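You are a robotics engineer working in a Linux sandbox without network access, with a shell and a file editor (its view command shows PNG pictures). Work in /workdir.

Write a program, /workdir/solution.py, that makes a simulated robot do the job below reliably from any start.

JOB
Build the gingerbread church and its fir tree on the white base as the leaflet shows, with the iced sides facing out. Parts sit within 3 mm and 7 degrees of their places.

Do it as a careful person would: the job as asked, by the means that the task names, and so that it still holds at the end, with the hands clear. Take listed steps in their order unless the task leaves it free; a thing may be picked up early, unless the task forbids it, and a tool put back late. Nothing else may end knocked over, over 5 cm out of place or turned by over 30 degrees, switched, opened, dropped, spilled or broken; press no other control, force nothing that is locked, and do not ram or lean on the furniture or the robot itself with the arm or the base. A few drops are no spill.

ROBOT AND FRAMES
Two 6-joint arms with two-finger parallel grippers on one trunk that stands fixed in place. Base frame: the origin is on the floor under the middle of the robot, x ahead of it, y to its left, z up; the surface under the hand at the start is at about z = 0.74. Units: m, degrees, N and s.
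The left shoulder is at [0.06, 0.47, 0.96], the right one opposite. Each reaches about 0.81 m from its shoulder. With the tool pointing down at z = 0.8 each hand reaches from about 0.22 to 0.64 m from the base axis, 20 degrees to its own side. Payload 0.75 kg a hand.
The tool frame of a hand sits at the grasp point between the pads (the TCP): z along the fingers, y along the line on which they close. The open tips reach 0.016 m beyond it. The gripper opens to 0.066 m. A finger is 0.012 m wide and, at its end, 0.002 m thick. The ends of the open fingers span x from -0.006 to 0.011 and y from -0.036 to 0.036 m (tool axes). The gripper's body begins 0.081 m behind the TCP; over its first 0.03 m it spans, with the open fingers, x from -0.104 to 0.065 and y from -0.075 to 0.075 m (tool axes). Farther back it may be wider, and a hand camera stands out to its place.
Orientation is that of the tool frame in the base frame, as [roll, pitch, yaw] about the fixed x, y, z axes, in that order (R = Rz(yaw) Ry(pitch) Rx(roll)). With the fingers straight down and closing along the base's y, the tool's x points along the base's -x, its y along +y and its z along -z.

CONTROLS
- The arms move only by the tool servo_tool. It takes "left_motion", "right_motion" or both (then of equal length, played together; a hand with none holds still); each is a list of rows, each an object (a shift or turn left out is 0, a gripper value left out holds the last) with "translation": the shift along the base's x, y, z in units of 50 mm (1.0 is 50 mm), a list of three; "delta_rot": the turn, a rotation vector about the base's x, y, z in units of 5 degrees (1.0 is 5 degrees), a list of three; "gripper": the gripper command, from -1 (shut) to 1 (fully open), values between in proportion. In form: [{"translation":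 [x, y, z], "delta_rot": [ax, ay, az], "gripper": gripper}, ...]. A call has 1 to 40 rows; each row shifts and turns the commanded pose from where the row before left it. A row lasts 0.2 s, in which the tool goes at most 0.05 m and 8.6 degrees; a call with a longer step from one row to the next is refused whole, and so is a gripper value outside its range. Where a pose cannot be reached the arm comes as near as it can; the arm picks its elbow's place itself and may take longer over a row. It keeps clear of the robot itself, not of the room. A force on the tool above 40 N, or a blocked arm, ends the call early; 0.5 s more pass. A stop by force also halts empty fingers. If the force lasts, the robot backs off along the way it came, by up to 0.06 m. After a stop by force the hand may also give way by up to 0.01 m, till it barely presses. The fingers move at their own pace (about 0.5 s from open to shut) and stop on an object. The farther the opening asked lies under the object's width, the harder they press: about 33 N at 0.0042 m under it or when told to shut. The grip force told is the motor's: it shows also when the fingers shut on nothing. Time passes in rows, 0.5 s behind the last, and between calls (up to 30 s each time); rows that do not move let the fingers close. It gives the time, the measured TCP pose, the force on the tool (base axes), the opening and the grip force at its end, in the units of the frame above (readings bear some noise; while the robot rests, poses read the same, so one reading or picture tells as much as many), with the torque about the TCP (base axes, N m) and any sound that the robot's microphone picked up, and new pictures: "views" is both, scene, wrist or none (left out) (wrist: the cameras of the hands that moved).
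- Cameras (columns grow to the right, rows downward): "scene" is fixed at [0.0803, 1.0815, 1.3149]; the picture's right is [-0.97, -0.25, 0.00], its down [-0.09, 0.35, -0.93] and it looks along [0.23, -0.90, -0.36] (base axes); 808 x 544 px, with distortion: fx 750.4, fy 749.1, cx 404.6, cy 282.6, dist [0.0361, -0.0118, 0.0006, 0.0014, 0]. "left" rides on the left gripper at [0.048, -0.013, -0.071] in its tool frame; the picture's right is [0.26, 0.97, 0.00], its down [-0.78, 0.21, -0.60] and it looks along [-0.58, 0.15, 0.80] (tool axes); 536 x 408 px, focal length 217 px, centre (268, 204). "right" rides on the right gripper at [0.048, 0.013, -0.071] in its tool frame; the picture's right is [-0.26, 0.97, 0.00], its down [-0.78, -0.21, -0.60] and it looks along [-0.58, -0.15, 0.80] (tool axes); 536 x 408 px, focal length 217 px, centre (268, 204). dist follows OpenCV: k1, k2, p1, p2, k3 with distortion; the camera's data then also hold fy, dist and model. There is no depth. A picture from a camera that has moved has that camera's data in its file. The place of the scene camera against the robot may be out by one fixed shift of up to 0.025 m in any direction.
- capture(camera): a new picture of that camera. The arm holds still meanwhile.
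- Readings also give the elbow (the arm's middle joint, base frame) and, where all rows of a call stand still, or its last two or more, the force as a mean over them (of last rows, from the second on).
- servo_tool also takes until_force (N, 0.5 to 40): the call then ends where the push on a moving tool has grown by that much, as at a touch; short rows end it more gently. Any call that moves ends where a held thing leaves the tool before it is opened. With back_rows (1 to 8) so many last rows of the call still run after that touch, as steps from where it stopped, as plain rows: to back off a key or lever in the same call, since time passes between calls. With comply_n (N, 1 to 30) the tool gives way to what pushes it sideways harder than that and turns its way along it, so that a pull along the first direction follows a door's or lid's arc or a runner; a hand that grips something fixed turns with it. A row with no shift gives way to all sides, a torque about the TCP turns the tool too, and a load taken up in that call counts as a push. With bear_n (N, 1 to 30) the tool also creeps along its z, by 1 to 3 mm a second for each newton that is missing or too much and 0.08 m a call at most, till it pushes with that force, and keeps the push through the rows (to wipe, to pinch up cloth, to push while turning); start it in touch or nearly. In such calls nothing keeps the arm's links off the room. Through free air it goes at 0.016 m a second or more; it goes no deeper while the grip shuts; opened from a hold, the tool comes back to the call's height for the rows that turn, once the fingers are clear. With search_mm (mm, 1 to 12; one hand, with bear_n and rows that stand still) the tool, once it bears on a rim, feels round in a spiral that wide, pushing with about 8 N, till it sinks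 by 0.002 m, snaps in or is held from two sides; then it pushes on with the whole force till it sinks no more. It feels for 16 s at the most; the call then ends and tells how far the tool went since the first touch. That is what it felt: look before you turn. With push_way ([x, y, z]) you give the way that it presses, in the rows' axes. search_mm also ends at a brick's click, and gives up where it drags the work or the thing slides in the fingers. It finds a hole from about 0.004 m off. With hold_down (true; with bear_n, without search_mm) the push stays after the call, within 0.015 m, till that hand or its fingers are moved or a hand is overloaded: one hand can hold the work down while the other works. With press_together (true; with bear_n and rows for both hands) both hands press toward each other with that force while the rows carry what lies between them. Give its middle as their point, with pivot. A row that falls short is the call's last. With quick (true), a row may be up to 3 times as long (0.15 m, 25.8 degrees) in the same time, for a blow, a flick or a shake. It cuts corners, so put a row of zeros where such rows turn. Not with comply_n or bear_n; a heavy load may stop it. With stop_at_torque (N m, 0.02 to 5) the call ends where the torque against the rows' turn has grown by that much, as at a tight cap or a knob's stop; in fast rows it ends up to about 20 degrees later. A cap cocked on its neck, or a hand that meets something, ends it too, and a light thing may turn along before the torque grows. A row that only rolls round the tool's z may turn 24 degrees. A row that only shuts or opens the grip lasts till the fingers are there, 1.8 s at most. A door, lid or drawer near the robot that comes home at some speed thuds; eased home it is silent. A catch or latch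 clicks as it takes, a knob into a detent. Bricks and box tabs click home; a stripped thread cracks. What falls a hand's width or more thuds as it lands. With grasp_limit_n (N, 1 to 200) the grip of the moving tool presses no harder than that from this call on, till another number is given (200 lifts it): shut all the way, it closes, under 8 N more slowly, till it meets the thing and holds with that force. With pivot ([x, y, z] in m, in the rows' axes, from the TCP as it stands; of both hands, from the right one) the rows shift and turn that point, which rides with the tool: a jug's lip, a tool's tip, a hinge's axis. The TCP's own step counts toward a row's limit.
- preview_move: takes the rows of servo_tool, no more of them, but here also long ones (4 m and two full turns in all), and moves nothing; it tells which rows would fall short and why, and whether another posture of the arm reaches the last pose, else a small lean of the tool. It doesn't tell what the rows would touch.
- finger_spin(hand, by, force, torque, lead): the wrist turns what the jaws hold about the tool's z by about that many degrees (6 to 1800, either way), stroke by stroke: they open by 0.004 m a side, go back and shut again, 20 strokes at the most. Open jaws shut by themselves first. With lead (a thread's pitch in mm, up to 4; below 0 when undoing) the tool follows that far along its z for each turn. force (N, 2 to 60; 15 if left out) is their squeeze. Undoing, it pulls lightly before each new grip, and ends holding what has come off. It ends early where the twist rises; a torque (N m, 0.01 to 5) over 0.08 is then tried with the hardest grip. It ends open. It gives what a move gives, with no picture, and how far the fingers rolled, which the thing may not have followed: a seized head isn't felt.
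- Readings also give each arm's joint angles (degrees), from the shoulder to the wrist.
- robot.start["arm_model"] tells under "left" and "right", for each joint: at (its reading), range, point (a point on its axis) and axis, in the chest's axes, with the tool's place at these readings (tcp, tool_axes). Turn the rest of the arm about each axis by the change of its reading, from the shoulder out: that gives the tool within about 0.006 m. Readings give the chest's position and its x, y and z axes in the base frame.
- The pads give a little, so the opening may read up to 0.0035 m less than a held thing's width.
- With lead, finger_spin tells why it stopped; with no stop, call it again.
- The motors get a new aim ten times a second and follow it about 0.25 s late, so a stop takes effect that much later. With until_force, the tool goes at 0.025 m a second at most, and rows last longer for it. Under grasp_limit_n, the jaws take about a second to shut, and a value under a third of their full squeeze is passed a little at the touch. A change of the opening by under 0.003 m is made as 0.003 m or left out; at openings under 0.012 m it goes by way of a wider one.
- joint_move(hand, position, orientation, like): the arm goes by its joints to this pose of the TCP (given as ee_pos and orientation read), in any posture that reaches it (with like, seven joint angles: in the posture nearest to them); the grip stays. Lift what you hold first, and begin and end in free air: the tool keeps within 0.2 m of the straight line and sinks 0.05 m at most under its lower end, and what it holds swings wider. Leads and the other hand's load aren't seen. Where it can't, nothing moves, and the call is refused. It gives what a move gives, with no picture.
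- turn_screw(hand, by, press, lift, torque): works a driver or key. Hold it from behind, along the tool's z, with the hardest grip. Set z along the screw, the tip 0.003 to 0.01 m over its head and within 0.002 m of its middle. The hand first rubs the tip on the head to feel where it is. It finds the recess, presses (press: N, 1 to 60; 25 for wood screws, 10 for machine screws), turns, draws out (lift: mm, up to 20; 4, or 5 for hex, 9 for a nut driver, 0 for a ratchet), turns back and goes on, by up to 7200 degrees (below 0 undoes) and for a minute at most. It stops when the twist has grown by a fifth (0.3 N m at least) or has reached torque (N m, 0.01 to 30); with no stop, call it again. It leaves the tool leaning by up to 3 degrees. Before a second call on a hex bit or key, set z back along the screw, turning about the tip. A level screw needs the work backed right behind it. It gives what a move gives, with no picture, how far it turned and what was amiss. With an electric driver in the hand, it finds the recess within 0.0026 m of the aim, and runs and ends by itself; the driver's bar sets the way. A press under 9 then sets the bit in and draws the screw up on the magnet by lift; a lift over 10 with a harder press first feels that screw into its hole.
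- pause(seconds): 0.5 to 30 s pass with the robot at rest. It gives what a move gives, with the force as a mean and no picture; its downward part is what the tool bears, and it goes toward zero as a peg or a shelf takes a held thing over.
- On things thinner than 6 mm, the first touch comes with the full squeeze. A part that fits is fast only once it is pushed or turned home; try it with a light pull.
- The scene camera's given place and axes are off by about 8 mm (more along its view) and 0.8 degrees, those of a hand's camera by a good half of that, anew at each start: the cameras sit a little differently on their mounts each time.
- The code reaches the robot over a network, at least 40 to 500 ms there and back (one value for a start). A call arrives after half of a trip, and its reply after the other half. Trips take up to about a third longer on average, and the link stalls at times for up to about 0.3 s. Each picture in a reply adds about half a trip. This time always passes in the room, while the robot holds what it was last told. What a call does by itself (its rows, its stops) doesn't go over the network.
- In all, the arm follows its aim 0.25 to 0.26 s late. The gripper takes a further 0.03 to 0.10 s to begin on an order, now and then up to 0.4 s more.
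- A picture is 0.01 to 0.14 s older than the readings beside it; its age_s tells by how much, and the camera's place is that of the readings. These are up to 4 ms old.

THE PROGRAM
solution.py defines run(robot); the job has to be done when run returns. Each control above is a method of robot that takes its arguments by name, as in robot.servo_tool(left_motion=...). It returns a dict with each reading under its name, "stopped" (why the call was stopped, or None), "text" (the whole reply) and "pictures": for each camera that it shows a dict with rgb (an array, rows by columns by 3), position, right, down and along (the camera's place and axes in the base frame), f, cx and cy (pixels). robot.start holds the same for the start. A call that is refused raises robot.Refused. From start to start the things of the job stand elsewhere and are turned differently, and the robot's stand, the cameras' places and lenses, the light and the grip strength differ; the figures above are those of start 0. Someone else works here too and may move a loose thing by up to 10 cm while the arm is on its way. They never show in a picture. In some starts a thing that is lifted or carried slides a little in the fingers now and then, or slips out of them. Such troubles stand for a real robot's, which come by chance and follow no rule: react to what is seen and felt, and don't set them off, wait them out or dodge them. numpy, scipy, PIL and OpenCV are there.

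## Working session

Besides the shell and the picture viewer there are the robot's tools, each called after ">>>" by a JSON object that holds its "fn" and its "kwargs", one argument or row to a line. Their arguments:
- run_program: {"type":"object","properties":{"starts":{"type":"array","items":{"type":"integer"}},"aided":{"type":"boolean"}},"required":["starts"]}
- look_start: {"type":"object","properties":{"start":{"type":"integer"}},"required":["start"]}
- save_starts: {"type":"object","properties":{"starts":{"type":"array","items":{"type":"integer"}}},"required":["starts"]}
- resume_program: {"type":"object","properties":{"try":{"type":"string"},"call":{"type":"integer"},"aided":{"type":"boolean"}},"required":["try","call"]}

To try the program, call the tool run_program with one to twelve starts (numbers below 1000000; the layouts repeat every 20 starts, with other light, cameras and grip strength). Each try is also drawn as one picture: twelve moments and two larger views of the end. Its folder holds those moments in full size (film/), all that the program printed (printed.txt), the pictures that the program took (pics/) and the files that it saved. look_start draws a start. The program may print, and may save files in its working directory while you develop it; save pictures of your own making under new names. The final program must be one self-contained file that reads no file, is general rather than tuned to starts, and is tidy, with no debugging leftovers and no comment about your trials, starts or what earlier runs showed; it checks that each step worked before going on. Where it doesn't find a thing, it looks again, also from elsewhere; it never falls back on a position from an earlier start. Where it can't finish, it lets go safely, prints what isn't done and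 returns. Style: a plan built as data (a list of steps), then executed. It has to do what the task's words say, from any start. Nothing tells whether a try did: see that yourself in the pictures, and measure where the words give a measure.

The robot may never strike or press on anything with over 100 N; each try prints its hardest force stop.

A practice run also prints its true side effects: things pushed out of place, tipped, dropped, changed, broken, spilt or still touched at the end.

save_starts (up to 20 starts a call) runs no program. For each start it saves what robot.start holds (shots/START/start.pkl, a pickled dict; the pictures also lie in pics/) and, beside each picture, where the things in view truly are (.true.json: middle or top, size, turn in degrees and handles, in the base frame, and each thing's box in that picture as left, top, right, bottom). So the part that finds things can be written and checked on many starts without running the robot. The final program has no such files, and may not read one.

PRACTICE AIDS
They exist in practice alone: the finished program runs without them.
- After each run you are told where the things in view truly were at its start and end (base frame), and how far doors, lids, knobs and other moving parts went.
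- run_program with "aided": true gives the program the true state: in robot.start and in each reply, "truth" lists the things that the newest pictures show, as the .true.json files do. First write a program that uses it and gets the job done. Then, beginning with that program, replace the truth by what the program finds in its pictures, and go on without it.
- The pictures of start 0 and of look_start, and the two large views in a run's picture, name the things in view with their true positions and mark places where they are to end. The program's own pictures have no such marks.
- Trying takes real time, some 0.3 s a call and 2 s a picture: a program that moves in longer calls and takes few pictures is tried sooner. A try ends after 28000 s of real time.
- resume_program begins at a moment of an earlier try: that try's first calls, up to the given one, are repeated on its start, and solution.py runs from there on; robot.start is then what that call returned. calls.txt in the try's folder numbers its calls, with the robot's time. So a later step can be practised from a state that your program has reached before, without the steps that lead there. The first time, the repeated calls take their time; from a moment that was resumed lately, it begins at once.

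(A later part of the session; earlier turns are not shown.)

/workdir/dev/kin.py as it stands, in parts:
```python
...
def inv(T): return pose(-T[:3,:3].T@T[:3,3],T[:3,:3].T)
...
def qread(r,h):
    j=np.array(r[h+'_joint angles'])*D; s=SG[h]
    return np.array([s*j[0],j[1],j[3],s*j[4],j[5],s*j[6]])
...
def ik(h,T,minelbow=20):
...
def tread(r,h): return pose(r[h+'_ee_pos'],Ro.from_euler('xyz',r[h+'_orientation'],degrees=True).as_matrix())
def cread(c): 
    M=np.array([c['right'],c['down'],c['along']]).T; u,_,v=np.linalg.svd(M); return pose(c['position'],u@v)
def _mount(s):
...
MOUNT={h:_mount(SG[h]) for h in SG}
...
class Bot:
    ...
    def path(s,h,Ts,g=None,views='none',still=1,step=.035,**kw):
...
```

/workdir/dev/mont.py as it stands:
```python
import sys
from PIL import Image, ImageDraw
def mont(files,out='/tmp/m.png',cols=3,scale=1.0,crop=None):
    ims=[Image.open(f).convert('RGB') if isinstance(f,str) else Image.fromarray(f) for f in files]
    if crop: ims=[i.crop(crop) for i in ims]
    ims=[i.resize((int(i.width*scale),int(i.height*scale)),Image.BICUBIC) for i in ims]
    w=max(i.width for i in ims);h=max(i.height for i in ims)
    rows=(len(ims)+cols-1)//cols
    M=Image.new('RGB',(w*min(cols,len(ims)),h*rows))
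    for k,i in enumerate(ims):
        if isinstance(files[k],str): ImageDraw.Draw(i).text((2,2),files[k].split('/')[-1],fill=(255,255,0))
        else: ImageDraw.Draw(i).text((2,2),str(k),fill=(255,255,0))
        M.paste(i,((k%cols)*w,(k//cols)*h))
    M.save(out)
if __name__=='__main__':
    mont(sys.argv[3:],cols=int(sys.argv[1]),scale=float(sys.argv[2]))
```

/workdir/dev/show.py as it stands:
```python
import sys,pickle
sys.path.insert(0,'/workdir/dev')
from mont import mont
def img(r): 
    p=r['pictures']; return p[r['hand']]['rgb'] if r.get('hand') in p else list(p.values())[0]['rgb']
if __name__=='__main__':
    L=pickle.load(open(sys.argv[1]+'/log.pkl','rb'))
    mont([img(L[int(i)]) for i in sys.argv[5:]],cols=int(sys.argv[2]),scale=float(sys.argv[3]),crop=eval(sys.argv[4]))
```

>>> {"fn": "run_program", "kwargs": {
  "starts": [4,1],
  "aided": true
}}

```text
start 4: the program ran to its end; ended at 60 s after 43 calls; force stops 0; side effects: none; picture: runs/005_start4/film.png
truly, at the start (base frame, m): gingerbread gable wall middle [0.53, -0.17, 0.802], turned -90.0 degrees; gingerbread gable wall middle [0.53, -0.315, 0.802], turned -90.0 degrees; gingerbread long wall middle [0.44, -0.185, 0.785], turned -90.0 degrees; gingerbread long wall middle [0.44, -0.325, 0.785], turned -90.0 degrees; gingerbread narrow tower wall middle [0.53, 0.44, 0.813], turned -90.0 degrees; gingerbread narrow tower wall middle [0.53, 0.355, 0.813], turned -90.0 degrees; gingerbread wide tower wall middle [0.53, 0.265, 0.813], turned -90.0 degrees; gingerbread wide tower wall middle [0.425, 0.425, 0.813], turned -90.0 degrees; gingerbread spire foot middle [0.425, 0.27, 0.779], turned -90.0 degrees; gingerbread spire top middle [0.425, 0.345, 0.804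], turned -90.0 degrees; gingerbread fir tree foot middle [0.315, 0.31, 0.777], turned -90.0 degrees; gingerbread fir tree top middle [0.315, 0.41, 0.787], turned -90.0 degrees; gingerbread roof middle [0.3, -0.05, 0.762], turned -90.0 degrees; gingerbread roof middle [0.3, 0.14, 0.762], turned -90.0 degrees; peppermint stick middle [0.295, -0.28, 0.763], turned -90.0 degrees; gingerbread tower lid middle [0.379, -0.314, 0.757], turned 62.0 degrees
truly, at the end (base frame, m): gingerbread gable wall middle [0.53, -0.17, 0.802], turned -90.0 degrees; gingerbread gable wall middle [0.53, -0.315, 0.802], turned -90.0 degrees; gingerbread long wall middle [0.44, -0.185, 0.785], turned -90.0 degrees; gingerbread long wall middle [0.44, -0.325, 0.785], turned -90.0 degrees; gingerbread narrow tower wall middle [0.53, 0.44, 0.813], turned -90.0 degrees; gingerbread narrow tower wall middle [0.53, 0.355, 0.813], turned -90.0 degrees; gingerbread wide tower wall middle [0.53, 0.265, 0.813], turned -90.0 degrees; gingerbread wide tower wall middle [0.425, 0.425, 0.813], turned -90.0 degrees; gingerbread spire foot middle [0.425, 0.27, 0.779], turned -90.0 degrees; gingerbread spire top middle [0.425, 0.345, 0.804], turned -90.0 degrees; gingerbread fir tree foot middle [0.315, 0.31, 0.777], turned -90.0 degrees; gingerbread fir tree top middle [0.315, 0.41, 0.787], turned -90.0 degrees; gingerbread roof middle [0.3, -0.05, 0.762], turned -90.0 degrees; gingerbread roof middle [0.3, 0.14, 0.762], turned -90.0 degrees; peppermint stick middle [0.295, -0.28, 0.763], turned -90.0 degrees; gingerbread tower lid middle [0.379, -0.314, 0.757], turned 62.0 degrees
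[ 0.2  0.1  1.1 -0.1 -0.6  0.3] [-4.8  3.4 -1.6] 22.6 43.4
21 [0, 0, 1] [-2.1  4.3 -6.6  0.3  0.5 -0.0] [ 0.2  0.1  1.1 -0.1 -0.6  0.3] [-0.8  0.4 -1.9] 23.6 44.9
22 [0, 0, 2] [-2.6  4.6 -7.4  0.4  0.6 -0.0] [ 0.2  0.2  1.2 -0.1 -0.7  0.3] [-0.4  0.5 -2.1] 24.5 46.5
23 [0, 0, 3] [-3.0  4.9 -8.1  0.5  0.7 -0.0] [ 0.2  0.3  1.1 -0.1 -0.5  0.3] [-2.2  2.1 -4.1] 25.4 48.8
24 [0, 0, 4] [-3.0  4.8 -8.9  0.5  0.7 -0.0] [ 0.2  0.4  1.2 -0.1 -0.7  0.3] [-1.4  2.9 -2.9] 26.3 50.4
25 [0, 0, 3] [-2.9  4.7 -7.7  0.5  0.7 -0.0] [ 0.2  0.3  1.1 -0.1 -0.5  0.3] [ 0.7 -0.4 -2.5] 27.2 52.0
26 [0, 0, 2] [-2.9  4.4 -6.3  0.4  0.7 -0.0] [ 0.2  0.2  1.1 -0.1 -0.4  0.3] [ 0.9 -0.6 -2.2] 28.1 53.6
27 [0, 0, 1] [-2.9  4.3 -5.2  0.4  0.7 -0.0] [ 0.2  0.1  1.0 -0.1 -0.2  0.3] [-0.1 -0.7 -0.5] 29.0 55.2
28 [0, 0, 0] [-2.6  4.0 -4.1  0.3  0.6 -0.0] [ 0.2  0.1  1.0 -0.1 -0.2  0.3] [ 0.1 -0.1 -0.8] 30.0 56.7
29 [0, 0, 30] [ -2.8   4.3 -13.7   0.8   1.2  -0.0] [ 0.2  1.1  0.8 -0.1 -0.4  0.2] [ 0.7 -0.4 -4.6] 31.3 59.1
30 [0, 0, 0] [-0.2  0.8  5.1 -0.4 -0.3 -0.0] [ 0.1 -0.8  0.6 -0.1 -0.2  0.1] [ 0.3 -0.9  3.7] 32.6 61.0
31 [0, 30, 0] [ -3.6   2.1 -10.4   0.6   1.0   0.1] [-0.0  1.0  0.4 -0.1 -0.2 -0.0] [10.3 -7.9 -4.4] 34.1 62.4
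32 [0, 0, 0] [-2.3  1.9  1.5 -0.2 -0.1 -0.2] [ 0.0 -0.7  1.3 -0.2 -0.6  0.3] [-9.3  6.2  1.5] 35.6 64.3
33 [0, -30, 0] [-2.2  2.1  0.3 -0.2  0.0 -0.1] [-0.0 -0.7  1.4 -0.2 -0.7  0.2] [-9.2  8.2  0.5] 37.1 66.4
34 [0, 0, 0] [ -3.4   2.6 -12.4   0.7   1.1   0.2] [ 0.0  1.2  0.4 -0.2 -0.2 -0.1] [11.7 -9.2 -3.9] 38.5 68.5
35 [30, 0, 0] [-1.5  2.0  1.1 -0.2 -0.1  0.2] [ 0.2 -0.7  1.2 -0.2 -0.6  0.1] [-11.0   7.4   0.6] 40.0 69.7
36 [0, 0, 0] [ -3.2   3.3 -12.2   0.7   1.1  -0.1] [ 0.1  1.1  0.5 -0.2 -0.3  0.3] [11.2 -9.0 -4.0] 41.5 71.7
37 [-30, 0, 0] [ -2.6   3.1 -11.2   0.7   0.9  -0.0] [ 0.1  1.0  0.5 -0.2 -0.3  0.3] [10.2 -9.0 -4.0] 43.0 74.1
38 [0, 0, 0] [-2.9  2.5  0.4 -0.2 -0.1  0.2] [ 0.0 -0.8  1.6 -0.2 -0.9  0.0] [-9.3  6.7  0.5] 44.5 76.3
39 [-150, 200, 150] [ 0.3 -2.0  2.6 -0.3 -0.0  0.0] [-0.1  0.1 -0.6 -0.3  0.4 -0.0] [ 7.0 -3.8  0.8] 47.4 78.7
40 [0, 0, 100] [-1.6  1.7  0.3 -0.3  0.1  0.0] [ 0.1 -0.5  1.0 -0.3 -0.5  0.2] [-9.6  7.8 -1.1] 50.4 82.6
41 [0, 0, 0] [-0.8  1.1  5.2 -0.5 -0.3  0.1] [ 0.1 -0.9  0.9 -0.3 -0.3  0.1] [ 1.2 -0.4  2.8] 52.1 84.9
42 [0, 0, 0] [-2.5  2.0  0.9  1.3  0.2 -0.1] [-0.4  0.1 -0.2  1.0  1.2 -0.5] [-7.4  6.0  0.6] 56.2 89.4
43 [0, 0, 0] [-3.8  0.5 -4.8  0.2  0.3 -0.0] [-0.2  0.1  0.9 -0.1 -0.6 -0.2] [ 1.7 -1.4 -0.9] 60.3 94.7

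start 1: the program ran to its end; ended at 70 s after 43 calls; force stops 0; side effects: none; picture: runs/005_start1/film.png
truly, at the start (base frame, m): gingerbread gable wall middle [0.48, -0.17, 0.802], turned -90.0 degrees; gingerbread gable wall middle [0.48, -0.315, 0.802], turned -90.0 degrees; gingerbread long wall middle [0.39, -0.185, 0.785], turned -90.0 degrees; gingerbread long wall middle [0.39, -0.325, 0.785], turned -90.0 degrees; gingerbread narrow tower wall middle [0.48, 0.44, 0.813], turned -90.0 degrees; gingerbread narrow tower wall middle [0.48, 0.355, 0.813], turned -90.0 degrees; gingerbread wide tower wall middle [0.48, 0.265, 0.813], turned -90.0 degrees; gingerbread wide tower wall middle [0.375, 0.425, 0.813], turned -90.0 degrees; gingerbread spire foot middle [0.375, 0.27, 0.779], turned -90.0 degrees; gingerbread spire top middle [0.375, 0.345, 0.804], turned -90.0 degrees; gingerbread fir tree foot middle [0.265, 0.31, 0.777], turned -90.0 degrees; gingerbread fir tree top middle [0.265, 0.41, 0.787], turned -90.0 degrees; gingerbread roof middle [0.25, -0.05, 0.762], turned -90.0 degrees; gingerbread roof middle [0.25, 0.14, 0.762], turned -90.0 degrees; peppermint stick middle [0.245, -0.28, 0.763], turned -90.0 degrees; gingerbread tower lid middle [0.331, -0.229, 0.757], turned 100.0 degrees
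truly, at the end (base frame, m): gingerbread gable wall middle [0.48, -0.17, 0.802], turned -90.0 degrees; gingerbread gable wall middle [0.48, -0.315, 0.802], turned -90.0 degrees; gingerbread long wall middle [0.39, -0.185, 0.785], turned -90.0 degrees; gingerbread long wall middle [0.39, -0.325, 0.785], turned -90.0 degrees; gingerbread narrow tower wall middle [0.48, 0.44, 0.813], turned -90.0 degrees; gingerbread narrow tower wall middle [0.48, 0.355, 0.813], turned -90.0 degrees; gingerbread wide tower wall middle [0.48, 0.265, 0.813], turned -90.0 degrees; gingerbread wide tower wall middle [0.375, 0.425, 0.813], turned -90.0 degrees; gingerbread spire foot middle [0.375, 0.27, 0.779], turned -90.0 degrees; gingerbread spire top middle [0.375, 0.345, 0.804], turned -90.0 degrees; gingerbread fir tree foot middle [0.265, 0.31, 0.777], turned -90.0 degrees; gingerbread fir tree top middle [0.265, 0.41, 0.787], turned -90.0 degrees; gingerbread roof middle [0.25, -0.05, 0.762], turned -90.0 degrees; gingerbread roof middle [0.25, 0.14, 0.762], turned -90.0 degrees; peppermint stick middle [0.245, -0.28, 0.763], turned -90.0 degrees; gingerbread tower lid middle [0.331, -0.229, 0.757], turned 100.0 degrees
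  4.4 -2.8 -0.0  0.3  0.1] [ 0.3 -0.4  1.3 -0.3 -0.7  0.4] [-5.5  4.6 -0.2] 26.9 42.4
21 [0, 0, 1] [-2.8  4.2 -3.7 -0.1  0.3  0.1] [ 0.3 -0.3  1.3 -0.3 -0.9  0.4] [-4.8  3.7 -1.7] 28.0 44.1
22 [0, 0, 2] [-2.7  3.9 -3.5 -0.0  0.4  0.1] [ 0.2 -0.2  1.2 -0.3 -0.6  0.3] [-4.0  3.8 -1.7] 29.2 46.6
23 [0, 0, 3] [-2.8  3.9 -4.3  0.1  0.5  0.1] [ 0.2 -0.1  1.1 -0.3 -0.6  0.3] [-3.0  4.1 -2.0] 30.4 48.4
24 [0, 0, 4] [-3.0  4.0 -5.1  0.1  0.5  0.1] [ 0.2 -0.0  1.2 -0.3 -0.7  0.3] [-2.0  1.8 -2.2] 31.5 50.1
25 [0, 0, 3] [-3.2  3.9 -3.9  0.1  0.5  0.1] [ 0.2 -0.1  1.1 -0.3 -0.5  0.3] [-0.5  0.6 -1.7] 32.7 52.0
26 [0, 0, 2] [-3.1  3.8 -2.8  0.1  0.5  0.1] [ 0.2 -0.2  1.1 -0.3 -0.4  0.3] [-0.7  0.8 -0.7] 33.8 53.9
27 [0, 0, 1] [-2.9  3.6 -1.7  0.1  0.4  0.1] [ 0.2 -0.3  1.0 -0.3 -0.3  0.3] [-0.5  0.6  0.9] 35.0 56.4
28 [0, 0, 0] [-2.9  3.5 -0.7 -0.0  0.4  0.1] [ 0.2 -0.4  1.0 -0.3 -0.1  0.3] [ 0.1  0.6  0.9] 36.2 58.2
29 [0, 0, 30] [ -4.0   4.6 -11.6   0.7   1.1   0.1] [ 0.2  0.8  1.1 -0.3 -0.5  0.3] [ 0.4 -0.5 -4.8] 37.7 60.3
30 [0, 0, 0] [-0.5  1.5  3.8 -0.5 -0.1  0.1] [ 0.2 -0.8  0.6 -0.3 -0.2  0.3] [ 0.0  0.8  3.1] 39.3 62.3
31 [0, 30, 0] [-4.1  3.0 -8.1  0.4  0.9  0.2] [ 0.1  0.7  0.7 -0.3 -0.3  0.1] [ 8.8 -7.8 -3.8] 41.1 64.4
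32 [0, 0, 0] [-4.2  3.5  0.5 -0.3  0.1  0.0] [ 0.1 -1.0  1.8 -0.3 -0.8  0.3] [-6.8  6.3  1.9] 42.7 66.5
33 [0, -30, 0] [-3.3  2.5  0.5 -0.3  0.1  0.0] [ 0.0 -0.8  1.6 -0.4 -0.8  0.2] [-7.7  7.4  0.6] 44.4 68.0
34 [0, 0, 0] [-5.1  3.7 -8.6  0.6  1.0  0.2] [ 0.0  0.5  1.0 -0.3 -0.3  0.0] [ 7.8 -7.5 -2.9] 46.0 71.1
35 [30, 0, 0] [-4.1  3.3  0.9 -0.3  0.1  0.2] [ 0.1 -1.1  1.8 -0.3 -0.9  0.0] [-7.7  6.3  0.5] 47.8 72.7
36 [0, 0, 0] [-3.9  3.9 -9.3  0.6  1.0 -0.0] [ 0.1  0.7  0.8 -0.3 -0.3  0.3] [ 8.9 -8.8 -3.0] 49.4 74.9
37 [-30, 0, 0] [-4.1  3.4 -8.6  0.5  0.9  0.1] [ 0.1  0.6  0.8 -0.4 -0.4  0.2] [ 8.4 -8.8 -3.9] 51.2 76.5
38 [0, 0, 0] [-4.2  3.9  0.7 -0.3  0.1  0.2] [ 0.1 -1.1  1.9 -0.3 -0.9  0.1] [-7.3  6.0  0.9] 52.8 79.9
39 [-150, 200, 150] [-0.2 -0.5  4.8 -0.5 -0.1  0.1] [ 0.2 -0.4 -0.6 -0.4  0.8  0.3] [ 4.9 -3.7 -0.4] 56.1 82.9
40 [0, 0, 100] [-2.7  1.3 -0.2 -0.4  0.1  0.1] [ 0.1 -0.6  1.0 -0.4 -0.6  0.1] [-6.1  6.4 -1.0] 59.1 85.3
41 [0, 0, 0] [-2.2  0.7  4.0 -0.5 -0.0  0.2] [ 0.0 -0.9  0.8 -0.4 -0.2  0.1] [-0.2  1.1  2.9] 60.9 88.8
42 [0, 0, 0] [-2.3  2.9  0.4  1.4 -0.3  0.1] [-0.4 -0.2  0.2  1.3  0.7 -0.9] [-1.8  3.2  1.0] 65.3 93.7
43 [0, 0, 0] [-2.4  1.5 -2.3  0.2  0.0  0.2] [-0.1 -0.2  0.8  0.1 -0.4 -0.3] [-0.5 -0.1 -1.0] 69.7 99.1
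```

```bash
cd /workdir; cat runs/*_start4/printed.txt | tail -43
```

```text
1 [0, 0, 100] [-1.7  0.5  0.8  0.1  0.0  0.2] [-0.1 -0.3  0.4 -0.0  0.0 -0.2] [-10.9   8.3  -1.9] 2.0 1.8
2 [0, 0, 0] [-1.2  0.5  3.7 -0.2 -0.2  0.1] [-0.1 -0.6  0.5 -0.0 -0.0 -0.1] [ 0.6 -0.3  3.0] 3.6 4.1
3 [0, 0, 0] [-1.3  0.6  3.4 -0.1 -0.2  0.1] [-0.1 -0.5  0.5 -0.0 -0.1 -0.1] [ 1.4 -0.1  2.9] 5.0 5.2
4 [0, 0, 0] [-1.5  0.8  2.7 -0.1 -0.1  0.1] [-0.1 -0.5  0.6 -0.0 -0.1 -0.1] [ 0.1  0.0  4.3] 7.8 9.7
5 [1, 0, 0] [-2.6  0.9  0.9 -0.0 -0.0  0.1] [-0.1 -0.5  0.9 -0.0 -0.3 -0.1] [-7.3  5.5  0.8] 8.7 14.5
6 [2, 0, 0] [-3.7  0.9  0.1  0.1  0.1  0.1] [-0.2 -0.6  1.1 -0.0 -0.3 -0.2] [-8.0  6.2  1.0] 9.7 16.4
7 [3, 0, 0] [-3.8  1.4  0.6  0.1  0.1 -0.0] [-0.2 -0.6  1.2 -0.0 -0.3 -0.1] [-8.7  8.0  1.2] 10.6 18.2
8 [4, 0, 0] [-3.2  1.0  0.1  0.1  0.1 -0.0] [-0.1 -0.5  1.0 -0.0 -0.3 -0.1] [-10.2   7.7   0.5] 11.5 20.0
9 [3, 0, 0] [-2.1  0.9  0.4  0.1  0.1 -0.0] [-0.1 -0.3  0.6 -0.0 -0.0 -0.1] [-2.0  0.0  0.7] 12.4 21.8
10 [2, 0, 0] [-1.1  0.9  0.3  0.1  0.1 -0.0] [-0.0 -0.2  0.3 -0.0  0.1 -0.0] [ 0.5 -1.6  1.1] 13.3 23.4
11 [1, 0, 0] [-1.5  1.5 -1.4  0.2  0.3 -0.0] [ 0.1  0.0  0.3 -0.0  0.0  0.1] [ 4.6 -3.9  1.0] 14.2 26.7
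12 [0, 0, 0] [-0.8  1.9 -3.6  0.1  0.3  0.1] [ 0.1  0.2  0.4 -0.1 -0.2  0.1] [ 5.3 -3.6  0.6] 15.1 28.6
13 [0, 1, 0] [-2.2  2.1 -4.9  0.3  0.5  0.1] [ 0.0  0.3  0.5 -0.1 -0.2  0.0] [ 6.7 -5.0 -0.5] 16.0 30.6
14 [0, 2, 0] [-2.3  1.0 -5.8  0.3  0.4  0.1] [-0.0  0.4  0.4 -0.1 -0.3 -0.0] [ 7.1 -6.1  0.3] 17.0 32.6
15 [0, 3, 0] [-2.7  1.0 -6.7  0.4  0.6 -0.0] [-0.0  0.5  0.3 -0.1 -0.3  0.1] [ 6.7 -6.1 -0.9] 17.9 34.2
16 [0, 4, 0] [-3.5  1.3 -8.1  0.5  0.7 -0.0] [-0.1  0.7  0.5 -0.1 -0.3 -0.0] [ 8.2 -8.2 -2.3] 18.8 35.9
17 [0, 3, 0] [-3.5  2.4 -8.1  0.5  0.7 -0.0] [-0.0  0.5  0.7 -0.1 -0.4  0.1] [ 6.2 -5.1 -1.8] 19.7 38.5
18 [0, 2, 0] [-3.4  3.3 -8.0  0.4  0.7 -0.0] [ 0.1  0.4  1.0 -0.1 -0.5  0.2] [ 2.7 -2.8 -1.0] 20.6 40.0
19 [0, 1, 0] [-3.4  4.3 -7.8  0.4  0.6 -0.0] [ 0.1  0.2  1.2 -0.1 -0.6  0.2] [-2.6  2.9 -2.2] 21.7 41.8
20 [0, 0, 0] [-2.2  4.4 -5.8  0.3  0.5 -0.0] [ 0.2  0.1  1.1 -0.1 -0.6  0.3] [-4.8  3.4 -1.6] 22.6 43.4
21 [0, 0, 1] [-2.1  4.3 -6.6  0.3  0.5 -0.0] [ 0.2  0.1  1.1 -0.1 -0.6  0.3] [-0.8  0.4 -1.9] 23.6 44.9
22 [0, 0, 2] [-2.6  4.6 -7.4  0.4  0.6 -0.0] [ 0.2  0.2  1.2 -0.1 -0.7  0.3] [-0.4  0.5 -2.1] 24.5 46.5
23 [0, 0, 3] [-3.0  4.9 -8.1  0.5  0.7 -0.0] [ 0.2  0.3  1.1 -0.1 -0.5  0.3] [-2.2  2.1 -4.1] 25.4 48.8
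24 [0, 0, 4] [-3.0  4.8 -8.9  0.5  0.7 -0.0] [ 0.2  0.4  1.2 -0.1 -0.7  0.3] [-1.4  2.9 -2.9] 26.3 50.4
25 [0, 0, 3] [-2.9  4.7 -7.7  0.5  0.7 -0.0] [ 0.2  0.3  1.1 -0.1 -0.5  0.3] [ 0.7 -0.4 -2.5] 27.2 52.0
26 [0, 0, 2] [-2.9  4.4 -6.3  0.4  0.7 -0.0] [ 0.2  0.2  1.1 -0.1 -0.4  0.3] [ 0.9 -0.6 -2.2] 28.1 53.6
27 [0, 0, 1] [-2.9  4.3 -5.2  0.4  0.7 -0.0] [ 0.2  0.1  1.0 -0.1 -0.2  0.3] [-0.1 -0.7 -0.5] 29.0 55.2
28 [0, 0, 0] [-2.6  4.0 -4.1  0.3  0.6 -0.0] [ 0.2  0.1  1.0 -0.1 -0.2  0.3] [ 0.1 -0.1 -0.8] 30.0 56.7
29 [0, 0, 30] [ -2.8   4.3 -13.7   0.8   1.2  -0.0] [ 0.2  1.1  0.8 -0.1 -0.4  0.2] [ 0.7 -0.4 -4.6] 31.3 59.1
30 [0, 0, 0] [-0.2  0.8  5.1 -0.4 -0.3 -0.0] [ 0.1 -0.8  0.6 -0.1 -0.2  0.1] [ 0.3 -0.9  3.7] 32.6 61.0
31 [0, 30, 0] [ -3.6   2.1 -10.4   0.6   1.0   0.1] [-0.0  1.0  0.4 -0.1 -0.2 -0.0] [10.3 -7.9 -4.4] 34.1 62.4
32 [0, 0, 0] [-2.3  1.9  1.5 -0.2 -0.1 -0.2] [ 0.0 -0.7  1.3 -0.2 -0.6  0.3] [-9.3  6.2  1.5] 35.6 64.3
33 [0, -30, 0] [-2.2  2.1  0.3 -0.2  0.0 -0.1] [-0.0 -0.7  1.4 -0.2 -0.7  0.2] [-9.2  8.2  0.5] 37.1 66.4
34 [0, 0, 0] [ -3.4   2.6 -12.4   0.7   1.1   0.2] [ 0.0  1.2  0.4 -0.2 -0.2 -0.1] [11.7 -9.2 -3.9] 38.5 68.5
35 [30, 0, 0] [-1.5  2.0  1.1 -0.2 -0.1  0.2] [ 0.2 -0.7  1.2 -0.2 -0.6  0.1] [-11.0   7.4   0.6] 40.0 69.7
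36 [0, 0, 0] [ -3.2   3.3 -12.2   0.7   1.1  -0.1] [ 0.1  1.1  0.5 -0.2 -0.3  0.3] [11.2 -9.0 -4.0] 41.5 71.7
37 [-30, 0, 0] [ -2.6   3.1 -11.2   0.7   0.9  -0.0] [ 0.1  1.0  0.5 -0.2 -0.3  0.3] [10.2 -9.0 -4.0] 43.0 74.1
38 [0, 0, 0] [-2.9  2.5  0.4 -0.2 -0.1  0.2] [ 0.0 -0.8  1.6 -0.2 -0.9  0.0] [-9.3  6.7  0.5] 44.5 76.3
39 [-150, 200, 150] [ 0.3 -2.0  2.6 -0.3 -0.0  0.0] [-0.1  0.1 -0.6 -0.3  0.4 -0.0] [ 7.0 -3.8  0.8] 47.4 78.7
40 [0, 0, 100] [-1.6  1.7  0.3 -0.3  0.1  0.0] [ 0.1 -0.5  1.0 -0.3 -0.5  0.2] [-9.6  7.8 -1.1] 50.4 82.6
41 [0, 0, 0] [-0.8  1.1  5.2 -0.5 -0.3  0.1] [ 0.1 -0.9  0.9 -0.3 -0.3  0.1] [ 1.2 -0.4  2.8] 52.1 84.9
42 [0, 0, 0] [-2.5  2.0  0.9  1.3  0.2 -0.1] [-0.4  0.1 -0.2  1.0  1.2 -0.5] [-7.4  6.0  0.6] 56.2 89.4
43 [0, 0, 0] [-3.8  0.5 -4.8  0.2  0.3 -0.0] [-0.2  0.1  0.9 -0.1 -0.6 -0.2] [ 1.7 -1.4 -0.9] 60.3 94.7
```

```bash
cd /workdir; python3 -c "
import sys;sys.path.insert(0,'dev')
from kin import *
np.set_printoptions(precision=2,suppress=True,linewidth=220,sign=' ',floatmode='fixed')
L=pickle.load(open('runs/005_start4/log.pkl','rb'))
h='left'
r=L[4];q0=qread(r,h);qc0=ik(h,r['cmd'],0);qk0=ik(h,cread(r['pictures'][h])@inv(MOUNT[h]));qt0=ik(h,tread(r,h))
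for i,r in enumerate(L[:29]):
    if h not in r['pictures'] or i<2: continue
    q=qread(r,h);qc=ik(h,r['cmd'],0);qk=ik(h,cread(r['pictures'][h])@inv(MOUNT[h]));qt=ik(h,tread(r,h))
    print('%2d'%i,((qc-qc0)/D)[[0,1,2,4]],((q-q0)/D)[[0,1,2,4]],(qk-qk0)/D,((qt-qt0)/D)[:3])
"
```

```text
 2 [ 0.00  0.00  0.00  0.00] [ 0.00 -0.10 -0.10  0.10] [-0.01 -0.02 -0.16  0.03  0.05 -0.01] [ 0.00 -0.09 -0.03]
 4 [ 0.00  0.00  0.00  0.00] [ 0.00  0.00  0.00  0.00] [ 0.00  0.00  0.00  0.00  0.00  0.00] [ 0.00  0.00  0.00]
 5 [ 0.07  0.16 -0.30  0.14] [ 0.00  0.20  0.00  0.00] [-0.03  0.17 -0.01 -0.01  0.01  0.01] [-0.00  0.22 -0.04]
 6 [ 0.14  0.32 -0.61  0.29] [ 0.00  0.30 -0.10  0.10] [ 0.00  0.38 -0.19 -0.00  0.07  0.06] [-0.02  0.37 -0.16]
 7 [ 0.20  0.49 -0.92  0.43] [ 0.10  0.40 -0.30  0.20] [ 0.10  0.39 -0.33 -0.00  0.20  0.16] [ 0.09  0.41 -0.33]
 8 [ 0.27  0.65 -1.23  0.58] [ 0.20  0.70 -0.80  0.40] [ 0.16  0.77 -0.91 -0.00  0.36  0.25] [ 0.16  0.76 -0.89]
 9 [ 0.20  0.49 -0.92  0.43] [ 0.20  0.70 -0.90  0.50] [ 0.16  0.78 -1.00 -0.01  0.45  0.25] [ 0.16  0.76 -0.96]
10 [ 0.14  0.32 -0.61  0.29] [ 0.20  0.70 -0.90  0.50] [ 0.16  0.78 -0.97 -0.01  0.44  0.25] [ 0.16  0.77 -0.95]
11 [ 0.07  0.16 -0.30  0.14] [ 0.20  0.70 -0.60  0.30] [ 0.17  0.80 -0.64 -0.02  0.33  0.26] [ 0.13  0.76 -0.59]
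12 [ 0.00  0.00  0.00  0.00] [ 0.20  0.70 -0.20 -0.10] [ 0.16  0.78 -0.19 -0.05 -0.15  0.23] [ 0.18  0.80 -0.21]
13 [ 0.08 -0.13  0.24 -0.11] [ 0.20  0.70  0.20 -0.20] [ 0.15  0.74  0.19 -0.06 -0.26  0.24] [ 0.17  0.73  0.18]
14 [ 0.17 -0.26  0.48 -0.23] [ 0.20  0.70  0.30 -0.40] [ 0.14  0.74  0.31 -0.06 -0.41  0.21] [ 0.13  0.75  0.34]
15 [ 0.26 -0.38  0.73 -0.34] [ 0.30  0.70  0.50 -0.50] [ 0.20  0.68  0.61 -0.07 -0.49  0.37] [ 0.21  0.79  0.45]
16 [ 0.34 -0.51  0.96 -0.45] [ 0.30  0.70  0.90 -0.60] [ 0.27  0.75  0.83 -0.07 -0.61  0.44] [ 0.26  0.72  0.87]
17 [ 0.26 -0.38  0.73 -0.34] [ 0.30  0.70  0.90 -0.60] [ 0.28  0.72  0.86 -0.07 -0.63  0.45] [ 0.27  0.71  0.89]
18 [ 0.17 -0.26  0.48 -0.23] [ 0.30  0.70  0.90 -0.60] [ 0.29  0.72  0.85 -0.07 -0.63  0.46] [ 0.30  0.69  0.92]
19 [ 0.08 -0.13  0.24 -0.11] [ 0.30  0.60  0.90 -0.60] [ 0.28  0.70  0.83 -0.08 -0.62  0.45] [ 0.27  0.61  1.01]
20 [ 0.00  0.00  0.00  0.00] [ 0.30  0.60  0.50 -0.50] [ 0.27  0.66  0.52 -0.08 -0.48  0.46] [ 0.28  0.65  0.54]
21 [ 0.00 -0.08 -0.05  0.13] [ 0.30  0.60  0.50 -0.40] [ 0.27  0.65  0.50 -0.08 -0.47  0.45] [ 0.28  0.66  0.47]
22 [ 0.00 -0.16 -0.10  0.27] [ 0.30  0.60  0.50 -0.30] [ 0.26  0.63  0.50 -0.08 -0.29  0.45] [ 0.27  0.62  0.50]
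23 [ 0.00 -0.24 -0.16  0.40] [ 0.30  0.60  0.40  0.00] [ 0.28  0.62  0.41 -0.08 -0.01  0.39] [ 0.26  0.60  0.49]
24 [ 0.00 -0.32 -0.21  0.53] [ 0.30  0.60  0.40  0.00] [ 0.27  0.62  0.37 -0.08  0.00  0.40] [ 0.25  0.59  0.46]
25 [ 0.00 -0.24 -0.16  0.40] [ 0.30  0.60  0.40  0.00] [ 0.27  0.62  0.33 -0.08  0.02  0.39] [ 0.25  0.60  0.39]
26 [ 0.00 -0.16 -0.10  0.27] [ 0.30  0.60  0.40  0.00] [ 0.26  0.55  0.40 -0.10 -0.00  0.38] [ 0.25  0.56  0.38]
27 [ 0.00 -0.08 -0.05  0.13] [ 0.30  0.60  0.40  0.00] [ 0.26  0.54  0.39 -0.10 -0.01  0.37] [ 0.24  0.57  0.36]
28 [ 0.00  0.00  0.00  0.00] [ 0.30  0.60  0.40 -0.10] [ 0.25  0.54  0.38 -0.10 -0.12  0.37] [ 0.25  0.55  0.38]
```

```bash
cd /workdir; python3 -c "
import sys;sys.path.insert(0,'dev')
from kin import *
from show import *
from PIL import Image
L=pickle.load(open('runs/004_start4/log.pkl','rb'))
a=img(L[17])[70:170,130:280]; b=img(L[30])[60:160,170:320]
c=np.array(Image.open('shots/3/pics/000_left.png'))[140:240,170:320];d=np.array(Image.open('shots/5/pics/000_right.png'))[50:150,290:440]
import cv2
mont([cv2.resize(x,None,fx=5,fy=5,interpolation=cv2.INTER_NEAREST) for x in (a,b,c,d)],cols=2)
print(img(L[17])[120,140:166].T)
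print(img(L[30])[120,182:215].T)
"
```

```text
[[213 212 215 219 205 141  80  63  60  60  56  55  52  57  77 101 108 107 144 203 216 212 212 214 215 214]
 [209 209 210 215 202 139  77  61  59  59  53  52  49  54  74  98 105 104 141 201 214 209 209 211 212 212]
 [196 196 199 202 190 130  69  53  53  55  49  48  44  48  68  91  97  94 132 189 202 197 197 199 200 200]]
[[169 169 171 172 153 100  81 110 112  93  74  70  71  72  72  72  72  72  73  71  67  85 111 104  66  33  24  23  23  24  23  22  21]
 [142 143 146 146 129  79  65  98 100  76  51  41  40  40  41  40  39  40  40  40  41  66 101 101  69  44  41  42  44  45  44  44  44]
 [106 106 110 113 100  55  47  84  88  63  35  22  19  19  19  17  18  19  19  20  25  53  91  97  77  64  68  71  73  74  73  73  73]]
```

View /tmp/m.png

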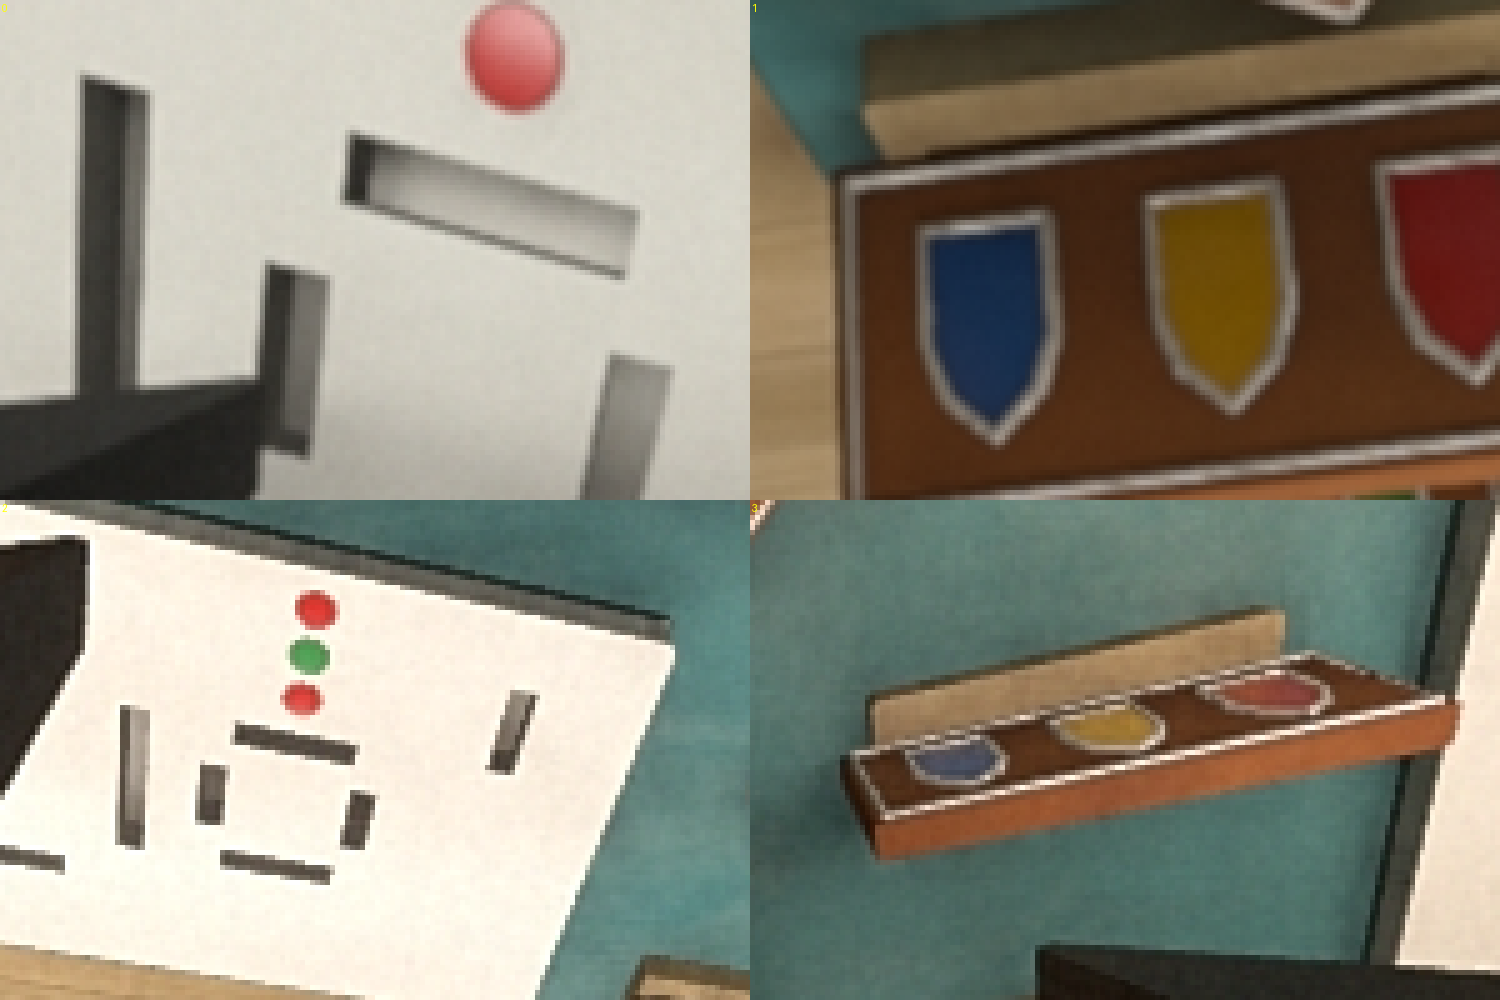

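```bash
mkdir -p /workdir/src; cd /workdir; cat > src/a_geom.py <<'EOF'
import cv2
import numpy as np
from scipy.spatial.transform import Rotation

cv2.setNumThreads(1)

# ---------------------------------------------------------------- geometry
# Lengths are in millimetres and angles in radians; a pose is a 4 x 4 matrix.

DEG = np.pi / 180
UP = np.array([0.0, 0.0, 1.0])


def rx(a):
    c, s = np.cos(a), np.sin(a)
    return np.array([[1, 0, 0], [0, c, -s], [0, s, c]])


def ry(a):
    c, s = np.cos(a), np.sin(a)
    return np.array([[c, 0, s], [0, 1, 0], [-s, 0, c]])


def rz(a):
    c, s = np.cos(a), np.sin(a)
    return np.array([[c, -s, 0], [s, c, 0], [0, 0, 1]])


def rot(vector):
    return cv2.Rodrigues(np.asarray(vector, float))[0]


def rotvec(matrix):
    return Rotation.from_matrix(matrix).as_rotvec()


def pose(position=(0, 0, 0), rotation=np.eye(3)):
    out = np.eye(4)
    out[:3, :3], out[:3, 3] = rotation, position
    return out


def inv(frame):
    return pose(-frame[:3, :3].T @ frame[:3, 3], frame[:3, :3].T)


def apply(frame, points):
    return np.asarray(points, float) @ frame[:3, :3].T + frame[:3, 3]


def shifted(frame, by):
    return pose(frame[:3, 3] + by, frame[:3, :3])


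def twist(step):
    """The pose made of a shift and a rotation vector."""
    return pose(step[:3], rot(step[3:]))


def untwist(frame):
    return np.r_[frame[:3, 3], rotvec(frame[:3, :3])]


def gap(a, b):
    """Shift and turn that lead from pose b to pose a, in the outer axes."""
    return np.r_[a[:3, 3] - b[:3, 3], rotvec(a[:3, :3] @ b[:3, :3].T)]


def yaw_of(frame):
    return np.arctan2(frame[1, 0], frame[0, 0])


def norm(vector):
    return float(np.linalg.norm(vector))


def orthonormal(columns):
    u, _, v = np.linalg.svd(np.array(columns, float).T)
    return u @ v


def spread(shift, turn):
    """Six standard deviations, from millimetres and degrees."""
    return np.r_[np.broadcast_to(shift, 3), np.broadcast_to(turn, 3) * DEG].astype(float)
EOF
cat > src/c_render.py <<'EOF'
from a_geom import *  # DEV

# ---------------------------------------------------------------- drawing the model


class Face:
    """A flat patch of one colour; loops that run the other way round are holes."""

    def __init__(self, loops, colour, normal=None):
        self.loops = [np.array(loop, float) for loop in loops]
        first = self.loops[0]
        if normal is None:
            normal = np.cross(first, np.roll(first, -1, 0)).sum(0)
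        self.normal = np.array(normal) / norm(normal)
        self.colour = colour


class Mesh:
    """Faces packed into arrays."""

    def __init__(self, faces):
        self.faces = faces
        self.tails = np.vstack([loop for f in faces for loop in f.loops])
        self.heads = np.vstack([np.roll(loop, -1, 0) for f in faces for loop in f.loops])
        self.cuts = np.cumsum([0] + [sum(map(len, f.loops)) for f in faces])
        self.normals = np.array([f.normal for f in faces])
        self.colours = np.array([f.colour for f in faces], float)


class Lens:
    def __init__(self, f, cx, cy, width, height):
        self.f, self.centre, self.width, self.height = f, np.array([cx, cy]), width, height

    def scaled(self, k):
        cx, cy = (self.centre + 0.5) * k - 0.5
        return Lens(self.f * k, cx, cy, int(self.width * k), int(self.height * k))

    def project(self, points):
        return points[..., :2] / np.maximum(points[..., 2:], 1e-3) * self.f + self.centre

    def rays(self, pixels):
        flat = (np.asarray(pixels, float) - self.centre) / self.f
        return np.concatenate([flat, np.ones_like(flat[..., :1])], -1)


NEAR = 4.0


def clip_near(loop):
    out = []
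    for a, b in zip(loop, np.roll(loop, -1, 0)):
        if a[2] >= NEAR:
            out.append(a)
        if (a[2] >= NEAR) != (b[2] >= NEAR):
            out.append(a + (b - a) * (NEAR - a[2]) / (b[2] - a[2]))
    return np.array(out).reshape(-1, 3)


def covered(tails, heads, left, top, width, height):
    """The pixel centres of a window that lie inside the given outline."""
    rows = np.arange(top, top + height)
    edge, row = np.nonzero((tails[:, 1:] <= rows) != (heads[:, 1:] <= rows))
    a, run = tails[edge], heads[edge] - tails[edge]
    x = a[:, 0] + (rows[row] - a[:, 1]) * run[:, 0] / run[:, 1]
    winding = np.zeros((height, width + 1), np.int8)
    column = np.clip(np.ceil(x) - left, 0, width).astype(int)
    np.add.at(winding, (row, column), np.sign(run[:, 1]).astype(np.int8))
    return np.cumsum(winding, 1, dtype=np.int8)[:, :width] != 0


def render(lens, camera, bodies):
    """Draws (mesh, pose) pairs: face numbers, 1 / depth, each face's colour and its body."""
    face_at = np.zeros((lens.height, lens.width), np.int16)
    nearness = np.zeros(face_at.shape, np.float32)
    colours, owners = [np.zeros(3)], [-1]
    limit = np.array([lens.width, lens.height])
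    us = ((np.arange(lens.width) - lens.centre[0]) / lens.f).astype(np.float32)
    vs = ((np.arange(lens.height) - lens.centre[1]) / lens.f).astype(np.float32)[:, None]
    for number, (mesh, place) in enumerate(bodies):
        local = inv(camera) @ place
        tails, normals = apply(local, mesh.tails), mesh.normals @ local[:3, :3].T
        starts = mesh.cuts[:-1]
        offsets = (normals * tails[starts]).sum(1)
        closest = np.minimum.reduceat(tails[:, 2], starts)
        farthest = np.maximum.reduceat(tails[:, 2], starts)
        flat_tails, flat_heads = lens.project(tails), lens.project(apply(local, mesh.heads))
        shade = 0.55 + 0.45 * np.clip(mesh.normals @ place[2, :3], -0.4, 1)
        for i in np.nonzero((offsets < -1e-3) & (farthest > NEAR))[0]:
            if closest[i] < NEAR:
                loops = [lens.project(clip_near(apply(local, loop))) for loop in mesh.faces[i].loops]
                a, b = np.vstack(loops), np.vstack([np.roll(loop, -1, 0) for loop in loops])
            else:
                a, b = flat_tails[starts[i]:mesh.cuts[i + 1]], flat_heads[starts[i]:mesh.cuts[i + 1]]
            left, top = np.clip(np.ceil(a.min(0)), 0, limit).astype(int)
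            right, bottom = np.clip(np.ceil(a.max(0)), 0, limit).astype(int)
            if right <= left or bottom <= top:
                continue
            plane = (normals[i] / offsets[i]).astype(np.float32)
            near = (plane[0] * us[left:right] + plane[2]) + plane[1] * vs[top:bottom]
            window = nearness[top:bottom, left:right]
            shown = covered(a, b, left, top, right - left, bottom - top) & (near > window)
            np.copyto(window, near, where=shown)
            np.copyto(face_at[top:bottom, left:right], len(colours), where=shown)
            colours.append(mesh.colours[i] * shade[i])
            owners.append(number)
    return face_at, nearness, np.array(colours, np.float32), np.array(owners)


class Drawing:
    """The model as a camera would show it, with each pixel's nearest body and depth."""

    def __init__(self, lens, camera, bodies, fineness=2):
        face_at, nearness, colours, owners = render(lens.scaled(fineness), camera, bodies)
        packed = np.c_[np.clip(colours, 0, 255), np.zeros(len(colours))].astype(np.uint8)
        large = packed.view(np.uint32)[:, 0][face_at].view(np.uint8).reshape(*face_at.shape, 4)
        small = cv2.resize(large, (lens.width, lens.height), interpolation=cv2.INTER_AREA)
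        self.rgb = small[..., :3].astype(np.float32)
        middle = (slice(fineness // 2, None, fineness),) * 2
        self.nearness = nearness[middle]
        self.owner = owners[face_at[middle]]
EOF
cat > dev/rect.py <<'EOF'
import sys; sys.path[:0]=['/workdir/src','/workdir/dev']
import numpy as np, cv2, pickle
from a_geom import *
def cam_of(c): return pose(np.array(c['position'])*1000,orthonormal([c['right'],c['down'],c['along']]))
def rect(c,cam,origin,ex,ey,xr,yr,res,cen=None):
    xs=np.arange(xr[0],xr[1],1/res);ys=np.arange(yr[1],yr[0],-1/res)
    P=np.array(origin)+xs[None,:,None]*np.array(ex)+ys[:,None,None]*np.array(ey)
    Q=apply(inv(cam),P); n=Q[...,:2]/np.maximum(Q[...,2:],1)
    if 'dist' in c:
        k1,k2,p1,p2,k3=c['dist'];x,y=n[...,0],n[...,1];r2=x*x+y*y;k=1+k1*r2+k2*r2*r2
        n=np.stack([x*k+2*p1*x*y+p2*(r2+2*x*x),y*k+p1*(r2+2*y*y)+2*p2*x*y],-1)
    uv=n*[c['f'],c.get('fy',c['f'])]+(np.array([c['cx'],c['cy']])-.5 if cen is None else cen)
    return cv2.remap(c['rgb'],uv.astype(np.float32),None,cv2.INTER_CUBIC)
def grid(im,xr,yr,res,step=10,lab=20):
    im=np.ascontiguousarray(np.clip(im,0,255).astype(np.uint8))
    for x in np.arange(np.ceil(xr[0]/step)*step,xr[1],step):
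        u=int(round((x-xr[0])*res))
        for y in np.arange(np.ceil(yr[0]/step)*step,yr[1],step):
            v=int(round((yr[1]-y)*res)); s=3 if x%lab==0 and y%lab==0 else 1
            cv2.line(im,(u-s,v),(u+s,v),(0,255,255));cv2.line(im,(u,v-s),(u,v+s),(0,255,255))
        if x%lab==0: cv2.putText(im,'%d'%x,(u-10,im.shape[0]-3),0,.4,(255,255,0))
    for y in np.arange(np.ceil(yr[0]/lab)*lab,yr[1],lab): cv2.putText(im,'%d'%y,(0,int((yr[1]-y)*res)+4),0,.4,(255,255,0))
    return im
EOF
python3 -c "
import sys;sys.path.insert(0,'dev')
from rect import *
from mont import mont
d=pickle.load(open('shots/3/start.pkl','rb'));c=d['pictures']['scene']
xr,yr=(-420,540),(220,600)
a=grid(rect(c,cam_of(c),(0,-50,750),(0,-1,0),(1,0,0),xr,yr,1.7),xr,yr,1.7,20,40)
d=pickle.load(open('shots/5/start.pkl','rb'));c=d['pictures']['scene']
b=grid(rect(c,cam_of(c),(50,50,762),(0,-1,0),(1,0,0),xr,yr,1.7),xr,yr,1.7,20,40)
mont([a,b],cols=1)
"
```

```text
(no output)
```

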